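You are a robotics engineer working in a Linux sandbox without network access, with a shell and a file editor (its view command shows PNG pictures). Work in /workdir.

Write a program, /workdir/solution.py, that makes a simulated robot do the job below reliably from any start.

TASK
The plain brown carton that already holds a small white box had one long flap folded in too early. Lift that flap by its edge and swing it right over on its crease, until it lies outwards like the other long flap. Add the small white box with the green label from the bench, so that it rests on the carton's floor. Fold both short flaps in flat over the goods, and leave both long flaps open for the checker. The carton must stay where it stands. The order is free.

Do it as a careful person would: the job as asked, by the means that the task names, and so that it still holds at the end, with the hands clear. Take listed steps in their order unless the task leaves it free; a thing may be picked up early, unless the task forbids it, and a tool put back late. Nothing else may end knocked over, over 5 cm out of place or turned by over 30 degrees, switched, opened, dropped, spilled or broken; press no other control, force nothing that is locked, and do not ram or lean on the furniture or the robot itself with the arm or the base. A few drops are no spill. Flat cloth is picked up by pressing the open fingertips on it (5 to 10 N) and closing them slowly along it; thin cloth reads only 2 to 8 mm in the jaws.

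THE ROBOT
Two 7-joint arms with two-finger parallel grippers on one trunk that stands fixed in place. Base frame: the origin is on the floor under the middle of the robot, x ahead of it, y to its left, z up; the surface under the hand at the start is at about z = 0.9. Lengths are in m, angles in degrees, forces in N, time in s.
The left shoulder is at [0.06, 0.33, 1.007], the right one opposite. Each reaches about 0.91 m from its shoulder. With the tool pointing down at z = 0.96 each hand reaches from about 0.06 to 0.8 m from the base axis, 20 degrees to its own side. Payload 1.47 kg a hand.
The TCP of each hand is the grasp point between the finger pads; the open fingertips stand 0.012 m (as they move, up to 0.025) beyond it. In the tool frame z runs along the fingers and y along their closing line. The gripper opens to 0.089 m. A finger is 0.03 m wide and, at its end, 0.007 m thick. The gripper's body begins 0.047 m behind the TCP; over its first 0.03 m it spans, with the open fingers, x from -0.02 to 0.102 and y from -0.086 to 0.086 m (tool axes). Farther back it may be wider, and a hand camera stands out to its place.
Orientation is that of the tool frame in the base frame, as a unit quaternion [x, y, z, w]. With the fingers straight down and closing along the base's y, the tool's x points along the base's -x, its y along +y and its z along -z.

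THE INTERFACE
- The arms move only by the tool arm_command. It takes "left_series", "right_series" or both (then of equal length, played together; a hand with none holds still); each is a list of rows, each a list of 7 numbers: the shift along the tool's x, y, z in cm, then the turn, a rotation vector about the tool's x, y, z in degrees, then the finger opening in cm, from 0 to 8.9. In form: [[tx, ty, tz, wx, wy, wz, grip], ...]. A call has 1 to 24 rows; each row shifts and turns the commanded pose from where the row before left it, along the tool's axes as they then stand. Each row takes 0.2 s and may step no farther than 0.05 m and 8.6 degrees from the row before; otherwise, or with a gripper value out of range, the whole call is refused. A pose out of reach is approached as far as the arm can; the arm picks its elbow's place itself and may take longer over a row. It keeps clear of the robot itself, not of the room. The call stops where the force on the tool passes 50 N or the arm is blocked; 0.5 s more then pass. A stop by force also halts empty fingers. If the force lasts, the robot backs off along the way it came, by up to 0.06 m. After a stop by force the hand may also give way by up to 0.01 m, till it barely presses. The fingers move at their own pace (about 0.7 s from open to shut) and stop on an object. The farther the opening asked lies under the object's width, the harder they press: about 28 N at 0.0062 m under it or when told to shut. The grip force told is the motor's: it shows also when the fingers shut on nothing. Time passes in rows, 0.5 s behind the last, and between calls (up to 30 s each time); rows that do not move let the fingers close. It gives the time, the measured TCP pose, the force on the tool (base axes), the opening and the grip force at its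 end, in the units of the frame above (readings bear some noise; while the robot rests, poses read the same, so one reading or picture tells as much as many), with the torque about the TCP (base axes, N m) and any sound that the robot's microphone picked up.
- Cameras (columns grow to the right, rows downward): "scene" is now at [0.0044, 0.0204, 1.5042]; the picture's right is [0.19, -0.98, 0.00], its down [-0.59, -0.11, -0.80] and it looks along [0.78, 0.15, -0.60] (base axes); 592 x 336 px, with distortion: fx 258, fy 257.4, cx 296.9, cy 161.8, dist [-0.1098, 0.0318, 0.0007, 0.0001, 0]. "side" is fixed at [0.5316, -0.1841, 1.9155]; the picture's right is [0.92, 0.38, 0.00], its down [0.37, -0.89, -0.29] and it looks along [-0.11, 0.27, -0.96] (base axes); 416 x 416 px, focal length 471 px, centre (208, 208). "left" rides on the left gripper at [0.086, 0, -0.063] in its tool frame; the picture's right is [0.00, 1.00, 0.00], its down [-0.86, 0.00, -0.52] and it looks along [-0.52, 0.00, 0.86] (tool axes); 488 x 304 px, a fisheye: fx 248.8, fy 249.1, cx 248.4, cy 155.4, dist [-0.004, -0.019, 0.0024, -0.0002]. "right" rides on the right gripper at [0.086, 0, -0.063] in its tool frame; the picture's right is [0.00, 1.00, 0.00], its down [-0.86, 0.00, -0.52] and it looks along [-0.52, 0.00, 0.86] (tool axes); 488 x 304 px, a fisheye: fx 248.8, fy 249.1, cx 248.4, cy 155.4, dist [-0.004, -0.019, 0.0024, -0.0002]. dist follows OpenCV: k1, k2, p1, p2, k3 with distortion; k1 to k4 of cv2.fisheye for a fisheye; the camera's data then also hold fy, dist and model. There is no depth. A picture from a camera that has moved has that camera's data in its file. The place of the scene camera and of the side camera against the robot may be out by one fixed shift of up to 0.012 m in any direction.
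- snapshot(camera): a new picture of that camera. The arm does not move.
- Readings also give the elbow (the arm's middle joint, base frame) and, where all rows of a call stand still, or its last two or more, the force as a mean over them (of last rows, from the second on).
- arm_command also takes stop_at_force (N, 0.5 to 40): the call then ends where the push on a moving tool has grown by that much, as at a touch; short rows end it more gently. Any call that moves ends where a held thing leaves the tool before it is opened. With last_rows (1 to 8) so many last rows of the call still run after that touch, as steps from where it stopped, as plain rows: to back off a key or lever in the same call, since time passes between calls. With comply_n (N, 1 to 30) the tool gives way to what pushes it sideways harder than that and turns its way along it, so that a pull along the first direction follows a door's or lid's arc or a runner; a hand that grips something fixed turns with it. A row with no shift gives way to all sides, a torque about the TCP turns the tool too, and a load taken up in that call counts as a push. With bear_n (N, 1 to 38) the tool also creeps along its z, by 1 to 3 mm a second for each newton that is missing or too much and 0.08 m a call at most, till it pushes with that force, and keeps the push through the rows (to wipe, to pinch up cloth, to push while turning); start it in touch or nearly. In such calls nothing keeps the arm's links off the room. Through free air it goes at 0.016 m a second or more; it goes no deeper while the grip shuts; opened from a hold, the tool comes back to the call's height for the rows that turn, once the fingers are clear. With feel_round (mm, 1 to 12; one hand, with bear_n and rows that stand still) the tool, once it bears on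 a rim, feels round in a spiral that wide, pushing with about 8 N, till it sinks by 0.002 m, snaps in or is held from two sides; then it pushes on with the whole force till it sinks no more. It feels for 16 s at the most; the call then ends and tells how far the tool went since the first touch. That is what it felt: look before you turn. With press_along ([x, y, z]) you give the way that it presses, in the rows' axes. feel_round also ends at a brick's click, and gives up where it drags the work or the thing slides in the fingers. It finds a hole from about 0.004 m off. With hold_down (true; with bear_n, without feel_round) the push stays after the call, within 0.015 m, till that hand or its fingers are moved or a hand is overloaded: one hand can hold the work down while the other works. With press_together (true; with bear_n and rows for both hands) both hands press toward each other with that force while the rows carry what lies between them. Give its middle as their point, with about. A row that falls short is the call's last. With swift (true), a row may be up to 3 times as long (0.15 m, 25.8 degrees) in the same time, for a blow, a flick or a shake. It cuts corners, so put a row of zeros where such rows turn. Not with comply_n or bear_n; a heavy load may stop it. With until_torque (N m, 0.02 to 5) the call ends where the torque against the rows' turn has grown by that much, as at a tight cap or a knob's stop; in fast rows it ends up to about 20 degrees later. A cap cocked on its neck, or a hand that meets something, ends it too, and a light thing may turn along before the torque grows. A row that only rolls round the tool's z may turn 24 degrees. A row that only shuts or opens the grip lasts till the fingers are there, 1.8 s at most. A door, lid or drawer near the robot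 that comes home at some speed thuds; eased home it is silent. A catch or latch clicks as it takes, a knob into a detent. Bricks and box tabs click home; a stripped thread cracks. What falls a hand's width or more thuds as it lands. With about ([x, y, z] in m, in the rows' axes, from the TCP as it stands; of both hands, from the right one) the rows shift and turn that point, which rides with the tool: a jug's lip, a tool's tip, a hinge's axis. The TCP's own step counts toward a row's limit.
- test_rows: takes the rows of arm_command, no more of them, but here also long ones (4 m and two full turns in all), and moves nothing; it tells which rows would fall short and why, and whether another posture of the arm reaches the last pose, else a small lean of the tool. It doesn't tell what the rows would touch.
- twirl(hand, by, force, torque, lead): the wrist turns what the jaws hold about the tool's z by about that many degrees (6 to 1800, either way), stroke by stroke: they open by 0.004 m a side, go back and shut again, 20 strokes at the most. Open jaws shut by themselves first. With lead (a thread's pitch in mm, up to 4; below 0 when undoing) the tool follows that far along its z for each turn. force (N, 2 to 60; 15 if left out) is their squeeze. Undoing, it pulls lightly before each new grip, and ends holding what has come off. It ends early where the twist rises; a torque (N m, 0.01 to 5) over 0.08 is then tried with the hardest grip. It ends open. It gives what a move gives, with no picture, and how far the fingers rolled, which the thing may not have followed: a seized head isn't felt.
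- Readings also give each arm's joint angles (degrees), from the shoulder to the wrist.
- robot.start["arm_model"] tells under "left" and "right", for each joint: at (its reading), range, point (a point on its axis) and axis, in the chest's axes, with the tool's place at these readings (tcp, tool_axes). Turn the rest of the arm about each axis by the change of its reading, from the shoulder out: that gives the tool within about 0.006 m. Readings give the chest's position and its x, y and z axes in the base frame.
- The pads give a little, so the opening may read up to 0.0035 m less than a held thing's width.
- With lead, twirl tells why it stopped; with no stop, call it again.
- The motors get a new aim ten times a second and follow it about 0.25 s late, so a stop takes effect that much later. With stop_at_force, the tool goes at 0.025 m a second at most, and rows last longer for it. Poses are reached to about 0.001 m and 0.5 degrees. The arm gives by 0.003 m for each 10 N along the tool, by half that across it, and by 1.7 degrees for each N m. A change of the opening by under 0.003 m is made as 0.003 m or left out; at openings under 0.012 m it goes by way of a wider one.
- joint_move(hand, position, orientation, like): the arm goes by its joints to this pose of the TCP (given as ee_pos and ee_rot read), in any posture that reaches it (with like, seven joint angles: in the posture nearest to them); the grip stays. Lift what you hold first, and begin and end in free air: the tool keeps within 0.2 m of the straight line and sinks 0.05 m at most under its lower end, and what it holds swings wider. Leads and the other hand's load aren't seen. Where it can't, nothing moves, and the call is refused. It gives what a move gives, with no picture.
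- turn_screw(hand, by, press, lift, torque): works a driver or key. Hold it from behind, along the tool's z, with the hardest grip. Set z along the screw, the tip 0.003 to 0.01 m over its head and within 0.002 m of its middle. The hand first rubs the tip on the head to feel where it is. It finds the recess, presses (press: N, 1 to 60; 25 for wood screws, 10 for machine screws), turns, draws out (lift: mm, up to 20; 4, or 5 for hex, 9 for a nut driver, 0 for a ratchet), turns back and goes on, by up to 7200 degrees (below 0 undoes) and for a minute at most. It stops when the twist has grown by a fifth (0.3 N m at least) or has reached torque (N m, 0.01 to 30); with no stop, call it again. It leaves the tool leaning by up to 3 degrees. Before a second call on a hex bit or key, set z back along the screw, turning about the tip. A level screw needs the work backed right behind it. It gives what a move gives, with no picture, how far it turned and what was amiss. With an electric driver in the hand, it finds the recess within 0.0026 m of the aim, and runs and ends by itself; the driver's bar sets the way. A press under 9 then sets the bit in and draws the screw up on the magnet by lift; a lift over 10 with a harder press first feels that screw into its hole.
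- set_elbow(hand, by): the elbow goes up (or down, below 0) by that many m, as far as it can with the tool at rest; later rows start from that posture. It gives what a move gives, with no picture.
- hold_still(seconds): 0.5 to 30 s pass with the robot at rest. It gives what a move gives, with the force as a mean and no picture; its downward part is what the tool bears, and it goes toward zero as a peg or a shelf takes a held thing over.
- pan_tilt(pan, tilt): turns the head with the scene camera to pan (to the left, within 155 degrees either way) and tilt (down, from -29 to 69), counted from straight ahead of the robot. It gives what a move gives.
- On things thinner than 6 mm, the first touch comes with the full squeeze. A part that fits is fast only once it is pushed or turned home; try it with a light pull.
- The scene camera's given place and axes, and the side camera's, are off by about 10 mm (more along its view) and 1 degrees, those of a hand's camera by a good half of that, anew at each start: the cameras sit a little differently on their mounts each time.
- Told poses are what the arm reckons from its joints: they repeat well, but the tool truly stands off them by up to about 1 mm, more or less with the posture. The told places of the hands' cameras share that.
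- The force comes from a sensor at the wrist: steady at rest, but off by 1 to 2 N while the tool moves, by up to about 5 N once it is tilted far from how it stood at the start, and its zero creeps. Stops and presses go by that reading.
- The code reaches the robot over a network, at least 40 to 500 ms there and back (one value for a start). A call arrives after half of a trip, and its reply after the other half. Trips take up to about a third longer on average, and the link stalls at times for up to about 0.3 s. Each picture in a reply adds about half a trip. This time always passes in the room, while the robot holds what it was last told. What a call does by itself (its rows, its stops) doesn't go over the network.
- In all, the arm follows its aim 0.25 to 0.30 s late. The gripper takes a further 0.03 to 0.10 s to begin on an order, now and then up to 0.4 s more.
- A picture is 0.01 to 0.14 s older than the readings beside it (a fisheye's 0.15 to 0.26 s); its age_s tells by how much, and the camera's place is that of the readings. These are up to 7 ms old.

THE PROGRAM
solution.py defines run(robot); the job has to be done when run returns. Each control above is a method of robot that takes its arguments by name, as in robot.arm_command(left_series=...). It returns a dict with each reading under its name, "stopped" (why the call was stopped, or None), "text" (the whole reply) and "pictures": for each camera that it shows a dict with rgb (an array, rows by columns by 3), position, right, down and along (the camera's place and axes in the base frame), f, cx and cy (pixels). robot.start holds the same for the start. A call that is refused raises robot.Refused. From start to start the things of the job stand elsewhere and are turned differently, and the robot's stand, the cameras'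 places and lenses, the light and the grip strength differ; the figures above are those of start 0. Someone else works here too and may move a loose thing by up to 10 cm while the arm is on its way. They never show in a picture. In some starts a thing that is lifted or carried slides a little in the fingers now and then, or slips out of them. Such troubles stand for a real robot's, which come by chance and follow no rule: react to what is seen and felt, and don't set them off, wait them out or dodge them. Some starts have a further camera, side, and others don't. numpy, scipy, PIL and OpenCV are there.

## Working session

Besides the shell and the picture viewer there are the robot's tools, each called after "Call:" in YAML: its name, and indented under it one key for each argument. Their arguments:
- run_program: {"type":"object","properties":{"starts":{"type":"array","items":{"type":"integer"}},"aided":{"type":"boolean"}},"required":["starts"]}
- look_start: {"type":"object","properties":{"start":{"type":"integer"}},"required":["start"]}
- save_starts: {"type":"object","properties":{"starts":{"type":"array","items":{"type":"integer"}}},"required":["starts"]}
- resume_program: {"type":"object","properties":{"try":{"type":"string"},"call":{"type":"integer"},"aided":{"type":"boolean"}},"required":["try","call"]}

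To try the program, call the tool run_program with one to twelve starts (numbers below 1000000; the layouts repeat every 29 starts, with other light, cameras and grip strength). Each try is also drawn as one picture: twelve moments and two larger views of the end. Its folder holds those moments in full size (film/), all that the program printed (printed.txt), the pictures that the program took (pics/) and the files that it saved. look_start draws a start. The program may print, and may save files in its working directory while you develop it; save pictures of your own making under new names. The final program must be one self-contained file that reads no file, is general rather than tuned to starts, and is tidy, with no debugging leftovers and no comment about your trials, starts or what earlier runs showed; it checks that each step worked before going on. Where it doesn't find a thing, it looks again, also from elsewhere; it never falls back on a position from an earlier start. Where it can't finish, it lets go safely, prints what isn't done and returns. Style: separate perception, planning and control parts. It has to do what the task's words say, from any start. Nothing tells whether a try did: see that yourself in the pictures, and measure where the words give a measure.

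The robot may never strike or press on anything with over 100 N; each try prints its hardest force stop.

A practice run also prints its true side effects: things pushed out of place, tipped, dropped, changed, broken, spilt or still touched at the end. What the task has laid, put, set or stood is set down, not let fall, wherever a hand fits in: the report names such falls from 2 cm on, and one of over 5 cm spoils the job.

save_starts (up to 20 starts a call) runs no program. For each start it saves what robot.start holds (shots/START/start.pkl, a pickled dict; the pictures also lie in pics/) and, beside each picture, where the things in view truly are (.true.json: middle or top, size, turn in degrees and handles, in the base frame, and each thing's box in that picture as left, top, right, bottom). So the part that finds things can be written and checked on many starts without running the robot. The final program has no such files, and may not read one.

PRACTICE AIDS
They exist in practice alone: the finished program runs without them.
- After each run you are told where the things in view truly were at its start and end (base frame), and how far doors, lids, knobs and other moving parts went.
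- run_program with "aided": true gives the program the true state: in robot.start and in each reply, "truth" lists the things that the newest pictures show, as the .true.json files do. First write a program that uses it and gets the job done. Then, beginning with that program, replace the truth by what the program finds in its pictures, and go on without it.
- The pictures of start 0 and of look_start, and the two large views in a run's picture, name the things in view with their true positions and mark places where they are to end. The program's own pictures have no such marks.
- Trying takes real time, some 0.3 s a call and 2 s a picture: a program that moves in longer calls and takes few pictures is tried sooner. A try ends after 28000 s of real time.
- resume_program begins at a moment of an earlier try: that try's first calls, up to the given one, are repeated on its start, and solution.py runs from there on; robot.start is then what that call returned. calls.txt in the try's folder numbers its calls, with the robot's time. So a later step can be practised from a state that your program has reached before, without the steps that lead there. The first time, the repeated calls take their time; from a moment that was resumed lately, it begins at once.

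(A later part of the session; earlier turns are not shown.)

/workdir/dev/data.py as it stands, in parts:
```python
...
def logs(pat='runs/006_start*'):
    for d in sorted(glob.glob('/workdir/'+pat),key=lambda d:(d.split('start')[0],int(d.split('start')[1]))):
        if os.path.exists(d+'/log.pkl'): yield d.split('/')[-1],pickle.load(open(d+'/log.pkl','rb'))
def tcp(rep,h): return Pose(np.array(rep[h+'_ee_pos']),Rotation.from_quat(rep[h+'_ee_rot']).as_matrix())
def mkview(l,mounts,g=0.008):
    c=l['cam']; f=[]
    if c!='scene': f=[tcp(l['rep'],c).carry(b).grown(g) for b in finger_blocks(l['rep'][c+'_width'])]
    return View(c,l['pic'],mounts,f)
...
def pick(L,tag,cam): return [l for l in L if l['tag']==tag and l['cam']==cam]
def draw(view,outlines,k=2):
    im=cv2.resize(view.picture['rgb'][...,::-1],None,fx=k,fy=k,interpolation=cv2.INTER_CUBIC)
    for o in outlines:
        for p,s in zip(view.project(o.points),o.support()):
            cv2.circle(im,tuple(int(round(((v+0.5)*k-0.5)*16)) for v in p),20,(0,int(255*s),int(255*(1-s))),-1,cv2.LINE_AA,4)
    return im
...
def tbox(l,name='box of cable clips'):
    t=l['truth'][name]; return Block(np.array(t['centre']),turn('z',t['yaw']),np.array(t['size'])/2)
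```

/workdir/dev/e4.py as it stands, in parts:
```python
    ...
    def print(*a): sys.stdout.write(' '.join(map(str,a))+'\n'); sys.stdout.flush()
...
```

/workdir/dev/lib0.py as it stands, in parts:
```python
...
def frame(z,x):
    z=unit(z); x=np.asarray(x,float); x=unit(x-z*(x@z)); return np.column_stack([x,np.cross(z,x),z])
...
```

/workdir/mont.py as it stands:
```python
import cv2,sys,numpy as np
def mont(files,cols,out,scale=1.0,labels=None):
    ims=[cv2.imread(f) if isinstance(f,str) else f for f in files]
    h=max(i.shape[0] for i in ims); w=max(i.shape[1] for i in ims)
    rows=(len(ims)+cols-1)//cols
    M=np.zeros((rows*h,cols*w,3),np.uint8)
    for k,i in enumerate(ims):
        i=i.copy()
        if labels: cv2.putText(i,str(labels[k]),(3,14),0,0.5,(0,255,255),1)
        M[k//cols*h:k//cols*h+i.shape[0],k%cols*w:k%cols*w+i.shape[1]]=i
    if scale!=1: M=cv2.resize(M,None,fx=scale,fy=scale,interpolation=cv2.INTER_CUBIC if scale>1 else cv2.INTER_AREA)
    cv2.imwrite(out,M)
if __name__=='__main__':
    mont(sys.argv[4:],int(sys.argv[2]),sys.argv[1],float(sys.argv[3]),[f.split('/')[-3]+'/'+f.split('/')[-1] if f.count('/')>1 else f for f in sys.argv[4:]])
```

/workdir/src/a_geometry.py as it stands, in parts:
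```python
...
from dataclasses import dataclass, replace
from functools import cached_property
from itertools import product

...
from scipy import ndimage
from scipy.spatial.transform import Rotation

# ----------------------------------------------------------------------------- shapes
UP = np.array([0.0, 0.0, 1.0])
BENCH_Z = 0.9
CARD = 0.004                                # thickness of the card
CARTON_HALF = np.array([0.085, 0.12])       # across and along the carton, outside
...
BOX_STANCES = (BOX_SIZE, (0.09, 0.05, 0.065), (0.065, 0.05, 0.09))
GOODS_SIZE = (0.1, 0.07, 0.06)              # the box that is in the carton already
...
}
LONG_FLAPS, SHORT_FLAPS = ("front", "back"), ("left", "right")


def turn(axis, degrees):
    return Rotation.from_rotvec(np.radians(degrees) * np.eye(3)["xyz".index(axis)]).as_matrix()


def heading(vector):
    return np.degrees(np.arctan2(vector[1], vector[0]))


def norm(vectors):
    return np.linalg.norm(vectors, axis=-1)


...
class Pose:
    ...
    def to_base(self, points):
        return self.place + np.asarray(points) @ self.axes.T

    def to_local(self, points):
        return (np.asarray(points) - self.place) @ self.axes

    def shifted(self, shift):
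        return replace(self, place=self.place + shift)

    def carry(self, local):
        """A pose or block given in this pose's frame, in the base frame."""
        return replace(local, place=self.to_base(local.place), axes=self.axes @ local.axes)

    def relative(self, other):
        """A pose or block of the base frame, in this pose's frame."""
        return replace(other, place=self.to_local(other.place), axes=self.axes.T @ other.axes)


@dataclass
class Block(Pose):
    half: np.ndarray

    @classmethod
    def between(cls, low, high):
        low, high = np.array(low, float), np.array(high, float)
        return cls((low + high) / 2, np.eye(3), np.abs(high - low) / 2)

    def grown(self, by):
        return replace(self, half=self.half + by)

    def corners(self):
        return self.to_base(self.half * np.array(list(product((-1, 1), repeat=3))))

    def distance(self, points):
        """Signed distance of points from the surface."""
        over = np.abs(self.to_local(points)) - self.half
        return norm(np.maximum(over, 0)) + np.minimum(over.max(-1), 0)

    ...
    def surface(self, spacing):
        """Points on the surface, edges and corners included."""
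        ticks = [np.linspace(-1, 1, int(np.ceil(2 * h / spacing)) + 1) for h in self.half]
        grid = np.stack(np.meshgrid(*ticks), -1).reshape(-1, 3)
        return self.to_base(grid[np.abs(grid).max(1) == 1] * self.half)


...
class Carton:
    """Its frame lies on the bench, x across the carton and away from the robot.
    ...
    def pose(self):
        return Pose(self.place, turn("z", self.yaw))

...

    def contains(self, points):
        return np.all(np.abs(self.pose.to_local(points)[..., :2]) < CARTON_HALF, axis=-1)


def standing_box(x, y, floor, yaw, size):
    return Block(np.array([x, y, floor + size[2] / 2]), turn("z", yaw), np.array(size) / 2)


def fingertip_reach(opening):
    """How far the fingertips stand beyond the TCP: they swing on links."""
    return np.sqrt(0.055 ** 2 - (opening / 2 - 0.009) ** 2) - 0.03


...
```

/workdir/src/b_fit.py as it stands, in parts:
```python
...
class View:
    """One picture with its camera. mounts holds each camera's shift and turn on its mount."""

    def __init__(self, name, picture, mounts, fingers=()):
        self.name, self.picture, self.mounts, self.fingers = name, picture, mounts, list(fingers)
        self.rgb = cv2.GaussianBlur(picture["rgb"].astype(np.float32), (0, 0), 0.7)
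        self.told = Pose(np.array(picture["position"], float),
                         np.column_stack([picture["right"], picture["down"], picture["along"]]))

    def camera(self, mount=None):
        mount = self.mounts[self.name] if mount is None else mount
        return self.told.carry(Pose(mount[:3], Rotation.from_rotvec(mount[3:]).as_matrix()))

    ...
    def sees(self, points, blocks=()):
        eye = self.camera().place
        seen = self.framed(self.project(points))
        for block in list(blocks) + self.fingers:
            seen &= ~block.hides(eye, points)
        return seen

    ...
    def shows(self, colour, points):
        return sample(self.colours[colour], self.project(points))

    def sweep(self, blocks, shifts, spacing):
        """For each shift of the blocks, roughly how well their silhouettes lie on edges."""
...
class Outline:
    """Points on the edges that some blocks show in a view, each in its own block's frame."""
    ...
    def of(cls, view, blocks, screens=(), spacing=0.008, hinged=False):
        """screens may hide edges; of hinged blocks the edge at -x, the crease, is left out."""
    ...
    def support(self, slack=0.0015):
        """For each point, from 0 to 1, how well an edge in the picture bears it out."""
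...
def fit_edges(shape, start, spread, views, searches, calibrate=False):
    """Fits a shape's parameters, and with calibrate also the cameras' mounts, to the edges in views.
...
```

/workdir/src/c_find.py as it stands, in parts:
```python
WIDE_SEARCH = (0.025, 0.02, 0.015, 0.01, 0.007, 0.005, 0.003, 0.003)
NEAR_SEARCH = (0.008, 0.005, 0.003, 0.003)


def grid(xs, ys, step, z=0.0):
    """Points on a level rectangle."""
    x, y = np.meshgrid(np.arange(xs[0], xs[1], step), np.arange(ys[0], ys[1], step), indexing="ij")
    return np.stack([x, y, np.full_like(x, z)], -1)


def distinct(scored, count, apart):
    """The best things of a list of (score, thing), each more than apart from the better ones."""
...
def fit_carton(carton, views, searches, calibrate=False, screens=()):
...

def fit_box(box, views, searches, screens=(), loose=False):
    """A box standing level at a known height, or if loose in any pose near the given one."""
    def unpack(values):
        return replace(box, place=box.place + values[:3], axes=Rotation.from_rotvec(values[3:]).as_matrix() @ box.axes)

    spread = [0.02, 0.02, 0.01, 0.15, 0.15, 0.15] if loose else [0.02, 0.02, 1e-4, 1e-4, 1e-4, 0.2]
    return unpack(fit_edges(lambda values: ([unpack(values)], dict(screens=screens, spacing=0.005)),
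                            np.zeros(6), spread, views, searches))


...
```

View /workdir/v/a.png

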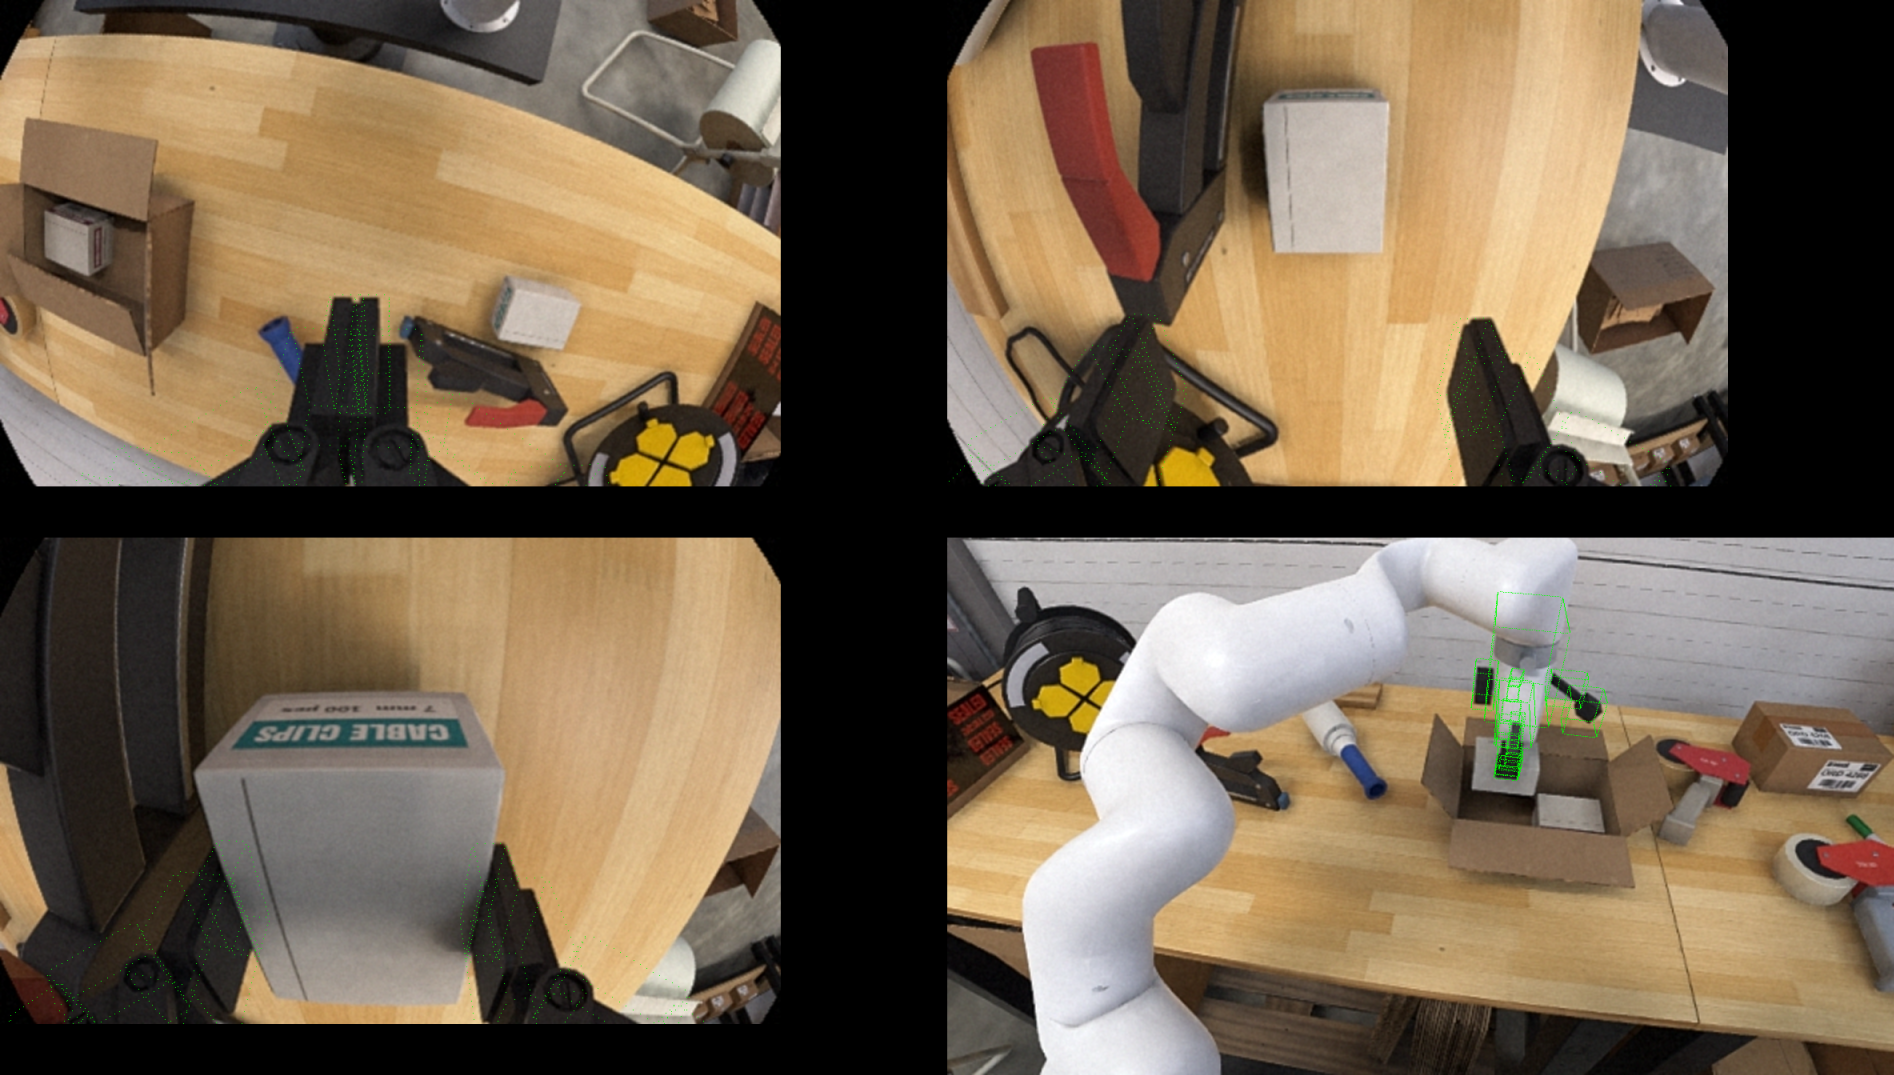

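```bash
cd /workdir; python3 - <<'E'
s=open('src/a_geometry.py').read()
s=s.replace("from functools import cached_property\n","from functools import cached_property, lru_cache\n")
s=s.replace("from scipy.spatial.transform import Rotation\n","from scipy.spatial.transform import Rotation, Slerp\n")
s=s.replace('''        return replace(self, place=self.place + shift)

''','''        return replace(self, place=self.place + shift)

    def backed(self, by):
        return self.shifted(-by * self.axes[:, 2])

    def turned(self, turning):
        """Turned about its own axes."""
        return replace(self, axes=self.axes @ turning)

    def angle_to(self, other):
        return np.degrees(Rotation.from_matrix(self.axes.T @ other.axes).magnitude())

''')
s=s.replace('''    def grown(self, by):''','''    @classmethod
    def beam(cls, start, end, half_width, half_thickness):
        along = (end - start) / norm(end - start)
        across = np.cross(along, (1, 0, 0)) / norm(along[1:])
        return cls((start + end) / 2, np.column_stack([np.cross(across, along), across, along]),
                   np.array([half_width, half_thickness, norm(end - start) / 2]))

    def grown(self, by):''')
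i=s.index('def fingertip_reach')
s=s[:i]+'''def tool_axes(yaw, lean=0.0, roll=0.0):
    """Fingers down, at yaw 0 with the camera on the robot's side; lean swings them to the camera's side."""
    return turn("z", yaw) @ np.diag([-1.0, 1.0, -1.0]) @ turn("y", lean) @ turn("x", roll)


def fingertip_reach(opening):
    """How far the fingertips stand beyond the TCP: they swing on links."""
    return np.sqrt(0.055 ** 2 - (opening / 2 - 0.009) ** 2) - 0.03


def finger_blocks(opening):
    """Both fingers with their links, in the tool frame."""
    pad, tip = opening / 2, fingertip_reach(opening)
    knuckle = [np.interp(opening, (0, 0.065, WIDEST), ends) for ends in ((0.048, 0.075, 0.0825), (-0.037, -0.056, -0.067))]
    blocks = []
    for mirror in np.array([(1, 1, 1), (1, -1, 1)]):
        joints = mirror * np.array([(0, pad + 0.011, tip - 0.04), (0, pad + 0.03, tip - 0.061),
                                    (0, *knuckle), (0, 0.041, -0.088)])
        blocks += [Block.between(mirror * (-0.015, pad, tip), mirror * (0.015, pad + 0.007, tip - 0.014)),
                   Block.between(mirror * (-0.015, pad, tip - 0.014), mirror * (0.015, pad + 0.015, tip - 0.045))]
        blocks += [Block.beam(start, end, half_width, 0.005)
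                   for start, end, half_width in zip(joints, joints[1:], (0.012, 0.007, 0.007))]
    return blocks


HAND_BODY = [Block.between((-0.022, -0.052, -0.047), (0.022, 0.052, -0.08)),
             Block.between((-0.038, -0.05, -0.08), (0.038, 0.05, -0.2)),
             Block.between((-0.056, -0.017, -0.075), (-0.03, 0.017, -0.125)),
             Block.between((0.066, -0.017, -0.05), (0.108, 0.017, -0.1)),
             Block.between((0.038, -0.008, -0.085), (0.08, 0.008, -0.125))]


@lru_cache
def hand_points(opening):
    return np.vstack([block.surface(0.01) for block in finger_blocks(opening)]
                     + [block.surface(0.018) for block in HAND_BODY])
'''
s=s.replace('''LONG_FLAPS, SHORT_FLAPS = ("front", "back"), ("left", "right")
''','''LONG_FLAPS, SHORT_FLAPS = ("front", "back"), ("left", "right")

SHOULDERS = {"left": np.array([0.06, 0.33, 1.007]), "right": np.array([0.06, -0.33, 1.007])}
WRIST = np.array([0.0, 0.0, -0.247])        # where the last two joints' axes are nearest, in the tool frame
WIDEST = 0.089                              # the gripper's opening
''')
s=s.replace('''    def contains(self, points):
        return np.all(np.abs(self.pose.to_local(points)[..., :2]) < CARTON_HALF, axis=-1)''','''    def contains(self, points, margin=0.0):
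        return np.all(np.abs(self.pose.to_local(points)[..., :2]) < CARTON_HALF + margin, axis=-1)''')
open('src/a_geometry.py','w').write(s)

s=open('src/b_fit.py').read()
s=s.replace('''    """One picture with its camera. mounts holds each camera's shift and turn on its mount."""

    def __init__(self, name, picture, mounts, fingers=()):
        self.name, self.picture, self.mounts, self.fingers = name, picture, mounts, list(fingers)''','''    """One picture with its camera. mounts holds each camera's shift and turn on its mount."""

    def __init__(self, name, picture, mounts, robot_blocks):
        self.name, self.picture, self.mounts, self.robot_blocks = name, picture, mounts, robot_blocks''')
s=s.replace("list(blocks) + self.fingers","list(blocks) + self.robot_blocks")
open('src/b_fit.py','w').write(s)

s=open('src/c_find.py').read()
i=s.index('def fit_box')
s=s[:i]+'''# How far a box may lie from a guess: shifts along its own axes, then turns about them (radians)
STANDING = np.array([0.02, 0.02, 1e-4, 1e-4, 1e-4, 0.2])
HELD = np.array([0.015, 0.002, 0.015, 0.02, 0.3, 0.02])
LOOSE = np.array([0.015, 0.015, 0.015, 0.3, 0.3, 0.3])


def nudged(box, by):
    return box.shifted(box.axes @ by[:3]).turned(Rotation.from_rotvec(by[3:]).as_matrix())


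def box_support(views, box, screens=()):
    """From 0 to 1, how well the views bear out a white box: its outline and its colour."""
    edges, white = [], []
    skin = box.grown(-0.006).surface(0.012)
    for view in views:
        outline = Outline.of(view, [box], screens, 0.005)
        beyond = box.to_base(outline.local * (1 + 0.006 / box.half))
        edges.append(outline.support() * (1 - 0.4 * view.shows("white", beyond)))
        seen = skin[view.sees(skin, screens)]
        white.append(np.maximum(view.shows("white", seen), view.shows("green", seen)))
    edges, white = np.concatenate(edges), np.concatenate(white)
    return edges.sum() / max(len(edges), 30) * min(1.0, white.sum() / max(len(white), 1) / 0.85)


def fit_box(guess, views, screens, freedom):
    """The box near a guess that the views show: its support, and the box."""
    box = nudged(guess, fit_edges(lambda values: ([nudged(guess, values)], dict(screens=screens, spacing=0.005)),
                                  np.zeros(6), freedom, views, (0.012,) + NEAR_SEARCH))
    return box_support(views, box, screens), box


def track_box(known, views, screens, freedom):
    """Like fit_box, but where the fit is poor it starts again from all round the known pose."""
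    best = fit_box(known, views, screens, freedom)
    if best[0] > SURE:
        return best
    guesses = [nudged(known, sign * step) for step in np.diag(freedom)[freedom > 0.01] for sign in (-1, -0.5, 0.5, 1)]
    return max([best] + [fit_box(guess, views, screens, freedom) for guess in guesses], key=lambda pair: pair[0])


def find_boxes(views, places, sizes, screens):
    """Searches for white boxes that stand on places: (support, box) for each, the best first."""
    found = []
    for size in sizes:
        top = places + (size[2] - 0.01) * UP
        likely = places[sum(view.sees(top, screens) * (view.shows("white", top) - 0.4) for view in views) > 0.3]
        scored = []
        for yaw in np.arange(0, 180, 12.0) if len(likely) else ():
            box = standing_box(0, 0, 0, yaw, size)
            spots = likely[:, None] + box.grown(-0.01).corners()
            scores = sum(view.sweep([box], likely, 0.02) * view.shows("white", spots).mean(1) for view in views)
            scored += [(scores[k], box.shifted(likely[k])) for k in np.argsort(-scores)[:25]]
        guesses = distinct(scored, 3, 0.01) + distinct(scored, 5, 0.06)[1:]
        found += [fit_box(guess, views, screens, STANDING) for guess in guesses]
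    return sorted(found, key=lambda pair: -pair[0])


class Bench:
    """The bench top and the things on it, the carton and the box left out.

    Space counts as taken unless some view shows bare wood through it.
    """
    CELL = 0.006

    def __init__(self, views, carton, box=None):
        self.floor = grid((0.1, 0.9), (-0.7, 0.8), self.CELL, BENCH_Z)
        screens = carton.blocks()
        wood = sum(view.sees(self.floor, screens) & (view.shows("wood", self.floor) > 0.9) for view in views)
        labels = ndimage.label(wood >= 2)[0]
        surest = np.argwhere(labels == np.bincount(labels[labels > 0], minlength=2).argmax())
        top = np.zeros(labels.shape, np.uint8)
        cv2.fillConvexPoly(top, cv2.convexHull(surest[:, ::-1].astype(np.int32)), 1)
        self.inland = self.CELL * ndimage.distance_transform_edt(top)

        feet = ndimage.binary_opening((self.inland > 0.015) & (wood == 0) & ~carton.contains(self.floor, 0.015))
        feet = ndimage.binary_dilation(feet, iterations=2)
        heights = np.arange(0, 0.3, self.CELL)
        columns = self.floor[feet][:, None] + heights[:, None] * UP
        taken = ~carton.contains(columns, 0.015)
        for view in views:
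            taken &= ~(view.sees(columns, screens) & (view.shows("wood", columns) > 0.9))
        if box is not None:
            taken &= box.distance(columns) > 0.015
        free = np.ones(feet.shape + heights.shape, bool)
        free[feet] = ~taken
        self.gaps = self.CELL * ndimage.distance_transform_edt(free)

    def distance(self, points):
        """From the nearest thing on the bench."""
        cells = np.moveaxis((points - self.floor[0, 0]) / self.CELL, -1, 0)
        return ndimage.map_coordinates(self.gaps, cells, order=1, cval=1.0) - self.CELL / 2
'''
s=s.replace("NEAR_SEARCH = (0.008, 0.005, 0.003, 0.003)\n","NEAR_SEARCH = (0.008, 0.005, 0.003, 0.003)\nSURE, LIKELY, POSSIBLE = 0.8, 0.6, 0.3      # levels of support\n")
open('src/c_find.py','w').write(s)
E
cat >> dev/data.py <<'E'
E
sed -i 's/return View(c,l\[.pic.\],mounts,f)/return View(c,l["pic"],mounts,f)/' dev/data.py
cat > dev/t10.py <<'E'
from data import *
for o in (0,0.065,0.089):
    P=np.vstack([b.surface(0.001) for b in finger_blocks(o)+HAND_BODY[:1]])
    print(o,len(hand_points(o)),[(z,float(round(P[np.abs(P[:,2]-z)<0.001][:,1].max(),4))) for z in(0.012,0.007,-0.005,-0.015,-0.025,-0.04,-0.056,-0.067,-0.085) ])
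CAL=pickle.load(open('dev/cal.pkl','rb'))
def err(b,B): return '%s %.1f'%(((b.place-B.place)*1000).round(1),(heading(b.axes[:,0])-heading(B.axes[:,0])+90)%180-90)
for name,L in logs():
    m,c,c2=CAL[name]; c=Carton(*c); c2=Carton(*c2)
    V=[mkview(l,m) for l in L if l['tag']=='survey']
    fit_carton(c2,[mkview(l,m) for l in L if l['tag'] in('calib','opened')]+[mkview(l,m) for l in pick(L,'seek','left')[:1]+pick(L,'seek','scene')[:1]],NEAR_SEARCH,True)
    t=time.time()
    P=grid((0.15,0.8),(-0.6,0.7),0.01,0.9).reshape(-1,3); P=P[~c.contains(P)]
    F=find_boxes(V,P,BOX_STANCES,c.blocks()); B=tbox(L[1]); bs,b=F[0]
    print(name,'survey %.2f'%bs,err(b,B),'%.1fs'%(time.time()-t),'others',[(round(s,2),x.place[:2].round(2).tolist()) for s,x in F if norm(x.place-B.place)>0.05][:2])
    for l in L:
        v=mkview(l,m); B=tbox(l); t=time.time()
        if l['tag']=='hover':
            P=grid((-0.25,0.25),(-0.25,0.25),0.008,0.9).reshape(-1,3)+[*tcp(l['rep'],'left').place[:2],0]; P=P[~c.contains(P)]
            F=find_boxes([v],P,BOX_STANCES,c2.blocks()); bs,b=F[0]
            print('    hover %.2f'%bs,err(b,B),'%.1fs'%(time.time()-t),[(round(s,2),x.place.round(3).tolist()) for s,x in F if norm(x.place-B.place)>0.05 or x.half[2]!=0.025][:2])
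        if l['tag']=='down':
            bs,b=track_box(b,[v],c2.blocks(),STANDING); print('    down  %.2f'%bs,err(b,B),'%.1fs'%(time.time()-t)); held=tcp(l['rep'],'left').relative(b)
        if l['tag'] in('lifted','over') and l['cam']=='left':
            T=tcp(l['rep'],'left'); bs,b=track_box(T.carry(held),[v],[],HELD); held=T.relative(b)
            print('    %s  %.2f'%(l['tag'],bs),err(b,B),'tilt %.1f'%np.degrees(np.arccos(b.axes[2,2])),l['truth']['box of cable clips']['tilt'],'%.1fs'%(time.time()-t))
        if l['tag']=='calib':
            P=c.pose.to_base(grid((-0.06,0.06),(-0.1,0.1),0.008,CARD).reshape(-1,3))
            F=find_boxes([v,mkview(pick(L,'opened','right')[0],m)],P,[GOODS_SIZE],c2.blocks()); gs,g=F[0]; print('    goods %.2f'%gs,err(g,tbox(l,'box of wood screws')))
        if l['tag']=='placed':
            P=c.pose.to_base(grid((-0.06,0.06),(-0.1,0.1),0.008,CARD).reshape(-1,3)); P=P[g.distance(P)>0.01]
            F=find_boxes([v],P,BOX_STANCES,c2.blocks()+[g]); 
            if F: bs,b=F[0]; print('    placed %.2f'%bs,err(b,B))
E
python3 dev/t10.py
```

```text
0 740 [(0.012, 0.007), (0.007, 0.015), (-0.005, 0.015), (-0.015, 0.0173), (-0.025, 0.0265), (-0.04, 0.0527), (-0.056, 0.052), (-0.067, 0.052), (-0.085, 0.0465)]
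0.065 728 [(0.012, 0.0395), (0.007, 0.0395), (-0.005, 0.0475), (-0.015, 0.0475), (-0.025, 0.0551), (-0.04, 0.0688), (-0.056, 0.0758), (-0.067, 0.0712), (-0.085, 0.0524)]
0.089 728 [(0.012, 0.0515), (0.007, 0.0515), (-0.005, 0.0595), (-0.015, 0.0595), (-0.025, 0.0599), (-0.04, 0.0736), (-0.056, 0.0835), (-0.067, 0.0843), (-0.085, 0.0592)]
006_start1 survey 0.68 [ 2.1 -2.  -0. ] 2.0 1.7s others [(np.float64(0.66), [0.79, 0.27]), (np.float64(0.54), [0.77, 0.26])]
    goods 0.94 [4.3 1.6 0. ] 0.3
    hover 0.71 [ 0.5  2.1 -0. ] -0.4 0.7s [(np.float64(0.59), [0.34, 0.131, 0.932]), (np.float64(0.59), [0.34, 0.131, 0.932])]
    down  0.71 [-2.3  1.5 -0. ] 0.3 0.2s
    lifted  0.90 [-1.3  3.9 -3.6] 0.0 tilt 1.5 1 0.0s
    over  0.97 [ 0.1  3.5 -4.6] -0.4 tilt 1.3 0 0.0s
    placed 0.88 [ 0.1  3.5 -0. ] 0.1
006_start2 survey 0.75 [-0.4 -5.3 -0. ] -0.2 2.1s others [(np.float64(0.63), [0.79, 0.27]), (np.float64(0.63), [0.79, 0.27])]
    goods 0.89 [ 1.9 -3.6  0. ] 0.1
    hover 0.86 [ 0.  -4.1 -0. ] -0.2 0.3s [(np.float64(0.75), [0.477, 0.327, 0.945]), (np.float64(0.71), [0.487, 0.336, 0.932])]
    down  0.86 [ 1.8 -3.3 -0. ] -2.4 0.2s
    lifted  0.94 [ 1.7 -2.5 -2.5] -0.9 tilt 1.2 0 0.0s
    over  0.96 [ 1.4 -1.5 -2.7] -0.5 tilt 1.0 0 0.0s
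    placed 0.76 [ -0.6  17.3 -20. ] 25.0
006_start3 survey 0.80 [ 0.2 -1.2  0. ] 0.3 1.9s others [(np.float64(0.63), [0.74, 0.32]), (np.float64(0.6), [0.6, -0.37])]
    goods 0.83 [-0.2 -1.3  0. ] 0.2
    hover 0.88 [ 0.6 -0.3 -0. ] 0.7 0.8s [(np.float64(0.66), [0.281, 0.054, 0.945]), (np.float64(0.49), [0.264, 0.051, 0.932])]
    down  0.14 [-30.7 -45.5  -0. ] -4.9 0.3s
    hover 0.92 [ 0.7  0.8 -0. ] 0.2 0.8s [(np.float64(0.69), [0.324, 0.121, 0.945]), (np.float64(0.53), [0.332, 0.131, 0.932])]
    down  0.94 [ 0.6  2.3 -0.1] -0.3 0.3s
    lifted  0.96 [ 0.8  2.5 -1.6] -0.6 tilt 0.7 0 0.0s
    over  0.97 [ 0.3  1.3 -0.9] -0.1 tilt 0.4 0 0.0s
    placed 0.88 [1.  0.7 0. ] -0.7
006_start4 survey 0.72 [-2.5 -2.7 -0. ] 0.2 1.9s others [(np.float64(0.59), [0.74, 0.22]), (np.float64(0.51), [0.74, 0.22])]
    goods 0.85 [ 0.2 -2.9  0. ] 0.2
    hover 0.87 [ 0.2 -2.6 -0. ] 0.2 0.7s [(np.float64(0.71), [0.419, 0.266, 0.945]), (np.float64(0.71), [0.419, 0.266, 0.945])]
    down  0.05 [39.  -1.3 -0. ] -9.9 0.3s
    hover 0.86 [-0.  -2.6 -0. ] 0.8 0.8s [(np.float64(0.74), [0.361, 0.261, 0.945]), (np.float64(0.59), [0.356, 0.273, 0.932])]
    down  0.84 [-0.7 -1.9 -0. ] 1.8 0.3s
    lifted  0.87 [-0.5 -2.9 -2.7] 0.7 tilt 1.0 0 0.0s
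    over  0.96 [-1.7 -2.  -2.2] 0.6 tilt 0.7 0 0.0s
    placed 0.92 [-1.2 -2.4 -0. ] 0.6
006_start5 survey 0.75 [ 2.6 -0.9 -0. ] 0.6 2.0s others [(np.float64(0.62), [0.74, 0.32]), (np.float64(0.61), [0.6, -0.36])]
    goods 0.85 [1.8 0.9 0. ] -0.0
    hover 0.93 [ 2.5  1.2 -0. ] 0.4 0.8s [(np.float64(0.72), [0.33, 0.05, 0.945]), (np.float64(0.63), [0.341, 0.06, 0.932])]
    down  0.89 [ 1.5  1.8 -0.1] -0.5 0.3s
    hover 0.88 [ 1.7  0.8 -0. ] 0.4 0.7s [(np.float64(0.71), [0.329, 0.049, 0.945]), (np.float64(0.67), [0.34, 0.059, 0.932])]
    down  0.93 [ 2.3  2.7 -0.1] 0.3 0.3s
    hover 0.92 [ 2.6  1.2 -0. ] 0.5 0.7s [(np.float64(0.68), [0.33, 0.049, 0.945]), (np.float64(0.64), [0.341, 0.06, 0.932])]
    down  0.92 [ 1.4  2.  -0.1] -0.2 0.3s
006_start6 survey 0.72 [ 6.6 -5.  -0. ] -0.7 2.2s others [(np.float64(0.68), [0.66, -0.41]), (np.float64(0.58), [0.78, 0.27])]
    goods 0.90 [ 3.3 -0.5 -0. ] -0.3
    hover 0.73 [20.8 -7.  20. ] 0.5 0.7s [(np.float64(0.73), [0.485, 0.34, 0.945]), (np.float64(0.63), [0.464, 0.344, 0.932])]
    down  0.75 [13.8 -3.9 20. ] -0.4 0.3s
    lifted  0.73 [14.4 -3.7 37.4] -0.3 tilt 13.2 1 0.4s
    over  0.77 [  2.4 -15.   38.7] 0.2 tilt 12.6 0 0.3s
    placed 0.84 [ 2.1  1.2 -0. ] 83.6
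006_start7 survey 0.78 [-0.9  1.2 -0. ] -0.1 1.9s others [(np.float64(0.65), [0.76, 0.23]), (np.float64(0.65), [0.76, 0.23])]
    goods 0.87 [-1.1  1.7  0. ] -0.1
    hover 0.83 [-0.1  2.2 -0. ] -0.5 0.5s [(np.float64(0.7), [0.45, 0.15, 0.945]), (np.float64(0.66), [0.466, 0.151, 0.932])]
    down  0.89 [ 0.7  3.2 -0. ] 1.1 0.0s
    lifted  0.99 [ 1.9  2.9 -3.8] 0.4 tilt 1.4 0 0.0s
    over  1.00 [-1.6  3.9 -3.7] 0.3 tilt 1.3 0 0.0s
    placed 0.86 [-1.5  2.5 -0. ] -88.7
006_start9 survey 0.84 [-1.7 -1.2 -0. ] 1.5 1.9s others [(np.float64(0.61), [0.73, 0.3]), (np.float64(0.61), [0.73, 0.3])]
    goods 0.75 [-2.3 -0.6  0. ] -0.4
    hover 0.90 [-0.2  1.3 -0. ] -0.7 0.4s [(np.float64(0.63), [0.443, 0.12, 0.945]), (np.float64(0.58), [0.33, -0.137, 0.925])]
    down  0.82 [ 0.4  1.8 -0.1] -1.0 0.0s
    hover 0.78 [ 0.7  1.2 -0. ] -0.8 0.4s [(np.float64(0.57), [0.33, -0.139, 0.925]), (np.float64(0.55), [0.446, 0.12, 0.945])]
    down  0.89 [ 0.4  1.9 -0.1] -0.6 0.0s
    hover 0.80 [ 0.2  1.  -0. ] -0.6 0.5s [(np.float64(0.59), [0.33, -0.136, 0.925]), (np.float64(0.58), [0.445, 0.12, 0.945])]
    down  0.89 [ 0.4  1.9 -0.1] -0.6 0.0s
006_start10 survey 0.89 [-1.3 -2.3 -0. ] 1.2 1.9s others [(np.float64(0.61), [0.72, 0.32]), (np.float64(0.57), [0.6, -0.36])]
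    goods 0.87 [ 2.8 -1.7  0. ] -0.3
    hover 0.89 [ 0.9 -2.  -0. ] 0.8 0.6s [(np.float64(0.71), [0.469, 0.466, 0.945]), (np.float64(0.66), [0.465, 0.479, 0.932])]
    down  0.88 [ 1.  -1.7 -0.1] 1.0 0.0s
    hover 0.92 [ 0.8 -1.9 -0. ] 1.1 0.6s [(np.float64(0.7), [0.468, 0.466, 0.945]), (np.float64(0.65), [0.465, 0.469, 0.933])]
    down  0.95 [ 1.5 -1.5 -0.1] 0.5 0.0s
    lifted  0.95 [ 1.2 -0.8 -1.8] 0.6 tilt 0.8 1 0.0s
    over  0.98 [ 0.9 -0.8 -1.3] 0.9 tilt 1.0 0 0.0s
    placed 0.93 [ 2.  -0.8  0. ] 0.7
006_start15 survey 0.74 [-1.9  1.6 -0. ] 1.0 1.7s others [(np.float64(0.58), [0.66, -0.47]), (np.float64(0.58), [0.79, 0.22])]
    goods 0.91 [-4.8  1.6  0. ] -1.0
    hover 0.72 [ 7.9 -7.8 20. ] 0.5 0.7s [(np.float64(0.72), [0.385, 0.065, 0.945]), (np.float64(0.72), [0.385, 0.065, 0.945])]
    down  0.69 [ 8.6 -8.6 20. ] 0.2 0.2s
    lifted  0.72 [ 7.2 -8.3 -4.7] 0.4 tilt 9.8 0 0.3s
    over  0.78 [  1.2 -17.3  -7.1] -0.1 tilt 18.0 0 0.4s
    placed 0.88 [-5.1 -1.9 -0. ] -59.3
006_start22 survey 0.90 [ 1.3 -0.5 -0. ] -1.2 1.9s others [(np.float64(0.32), [0.25, 0.1]), (np.float64(0.3), [0.3, 0.1])]
    goods 0.92 [-0.2 -1.2  0. ] -0.9
    hover 0.88 [ 2.5  1.  -0. ] -0.0 0.6s [(np.float64(0.57), [0.497, 0.185, 0.945]), (np.float64(0.49), [0.324, 0.378, 0.932])]
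    down  0.74 [ 1.1  2.5 -0. ] -2.9 0.2s
    lifted  0.96 [ 1.7  3.7 -3.4] -2.2 tilt 0.7 0 0.0s
    over  0.97 [ 0.2  2.3 -2.8] -1.7 tilt 0.7 0 0.0s
    placed 0.95 [-1.   1.1 -0. ] -0.1
006_start27 survey 0.76 [ 4.5 -0.4 -0. ] 0.6 2.1s others [(np.float64(0.67), [0.64, -0.4]), (np.float64(0.64), [0.79, 0.26])]
    goods 0.84 [-2.8  0.9  0. ] -1.2
    hover 0.88 [-1.8 -0.4 -0. ] -0.5 0.8s [(np.float64(0.74), [0.526, 0.206, 0.945]), (np.float64(0.62), [0.527, 0.21, 0.933])]
    down  0.95 [-2.9  0.   0. ] -0.2 0.0s
    lifted  0.94 [-2.9  0.1 -1.2] -1.1 tilt 0.3 0 0.0s
    over  0.96 [-1.7  2.2 -0.7] -0.7 tilt 1.1 0 0.0s
    placed 0.83 [ -0.3  30.9 -20. ] 84.6
```

```bash
cd /workdir; cat > dev/t11.py <<'E'
from data import *
CAL=pickle.load(open('dev/cal.pkl','rb'))
ims=[];lab=[]
for name,L in logs():
    if name.split('start')[1] not in('1','6','15','22'): continue
    m,c,c2=CAL[name]; c=Carton(*c); c2=Carton(*c2)
    fit_carton(c2,[mkview(l,m) for l in L if l['tag'] in('calib','opened')]+[mkview(l,m) for l in pick(L,'seek','left')[:1]+pick(L,'seek','scene')[:1]],NEAR_SEARCH,True)
    print(name,{k:(v*1000).round(1) for k,v in m.items()})
    for tag in('hover','down'):
        l=pick(L,tag,'left')[0]; v=mkview(l,m); B=tbox(l)
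        s,b=fit_box(B,[v],c2.blocks(),STANDING); s2,b2=fit_box(B,[v],c2.blocks(),np.array([.02,.02,.004,.02,.02,.2]))
        print(name,tag,s,(b.place-B.place)*1000,s2,(b2.place-B.place)*1000)
        ims.append(draw(v,[Outline.of(v,[b],c2.blocks(),0.005)])[:,200:-200]); lab.append(name+tag)
mont(ims,4,'v/a.png',0.85,lab)
E
python3 dev/t11.py
```

```text
006_start1 {'scene': array([  8.8,   6.7,  -6.1,  25.6, -12. ,  -1.4]), 'left': array([ -1.7,   1.6,   0.4,  -1.9, -11.1,  -5.8]), 'right': array([ 0.6,  1. ,  2.1, -8.7,  0.9,  7.7])}
006_start1 hover 0.7071389882817195 [ 0.476  2.068 -0.022] 0.8738914538832806 [ 0.659  3.096 -5.328]
006_start1 down 0.6445868955423405 [ 0.562  1.872 -0.008] 0.9336785460609993 [-1.116  3.024 -3.384]
006_start6 {'scene': array([  7.3, -15.7,  -2.4,  -6.1,   4.5, -15.5]), 'left': array([  2.2,  -5.2,   0.1, -12.1, -10. ,  -0.9]), 'right': array([-0.5,  1.6, -1.5, -2. ,  2.3, -0.8])}
006_start6 hover 0.6655741309930457 [ 1.117  0.416 -0.005] 0.9429126285701918 [ 0.214  2.161 -6.483]
006_start6 down 0.6435410723033488 [ 1.853 -0.24   0.013] 0.9407851857483338 [ 1.118  1.967 -3.359]
006_start15 {'scene': array([-9.6, -5.3, -9.8, -0.9,  8.5,  5.6]), 'left': array([ -0.6,   2. ,   4.3, -14. ,  -9.1,  -7.6]), 'right': array([-0.8,  1.2,  6.8,  2.4,  7.9, -3.5])}
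006_start15 hover 0.8846531636314973 [-4.504 -4.537 -0.01 ] 0.946073177640666 [-5.14  -4.061 -2.612]
006_start15 down 0.7607103731230732 [-3.534 -5.504 -0.031] 0.8412330612233461 [-3.884 -4.369 -1.502]
006_start22 {'scene': array([-16.3,   2.7,  18. ,  -8.8,  -0.8,   3. ]), 'left': array([ 0. ,  0.9, -7.7,  0.7,  1.4, -0.8]), 'right': array([ 4.8,  1.9, -6.1, -6.4,  0.8, -7.6])}
006_start22 hover 0.879842994354389 [ 2.475  1.012 -0.025] 0.9663185216568698 [ 2.569  1.928 -3.305]
006_start22 down 0.48894496330008075 [ 2.33  12.282 -0.012] 0.5658376832500807 [ 3.264 13.12  -2.523]
```

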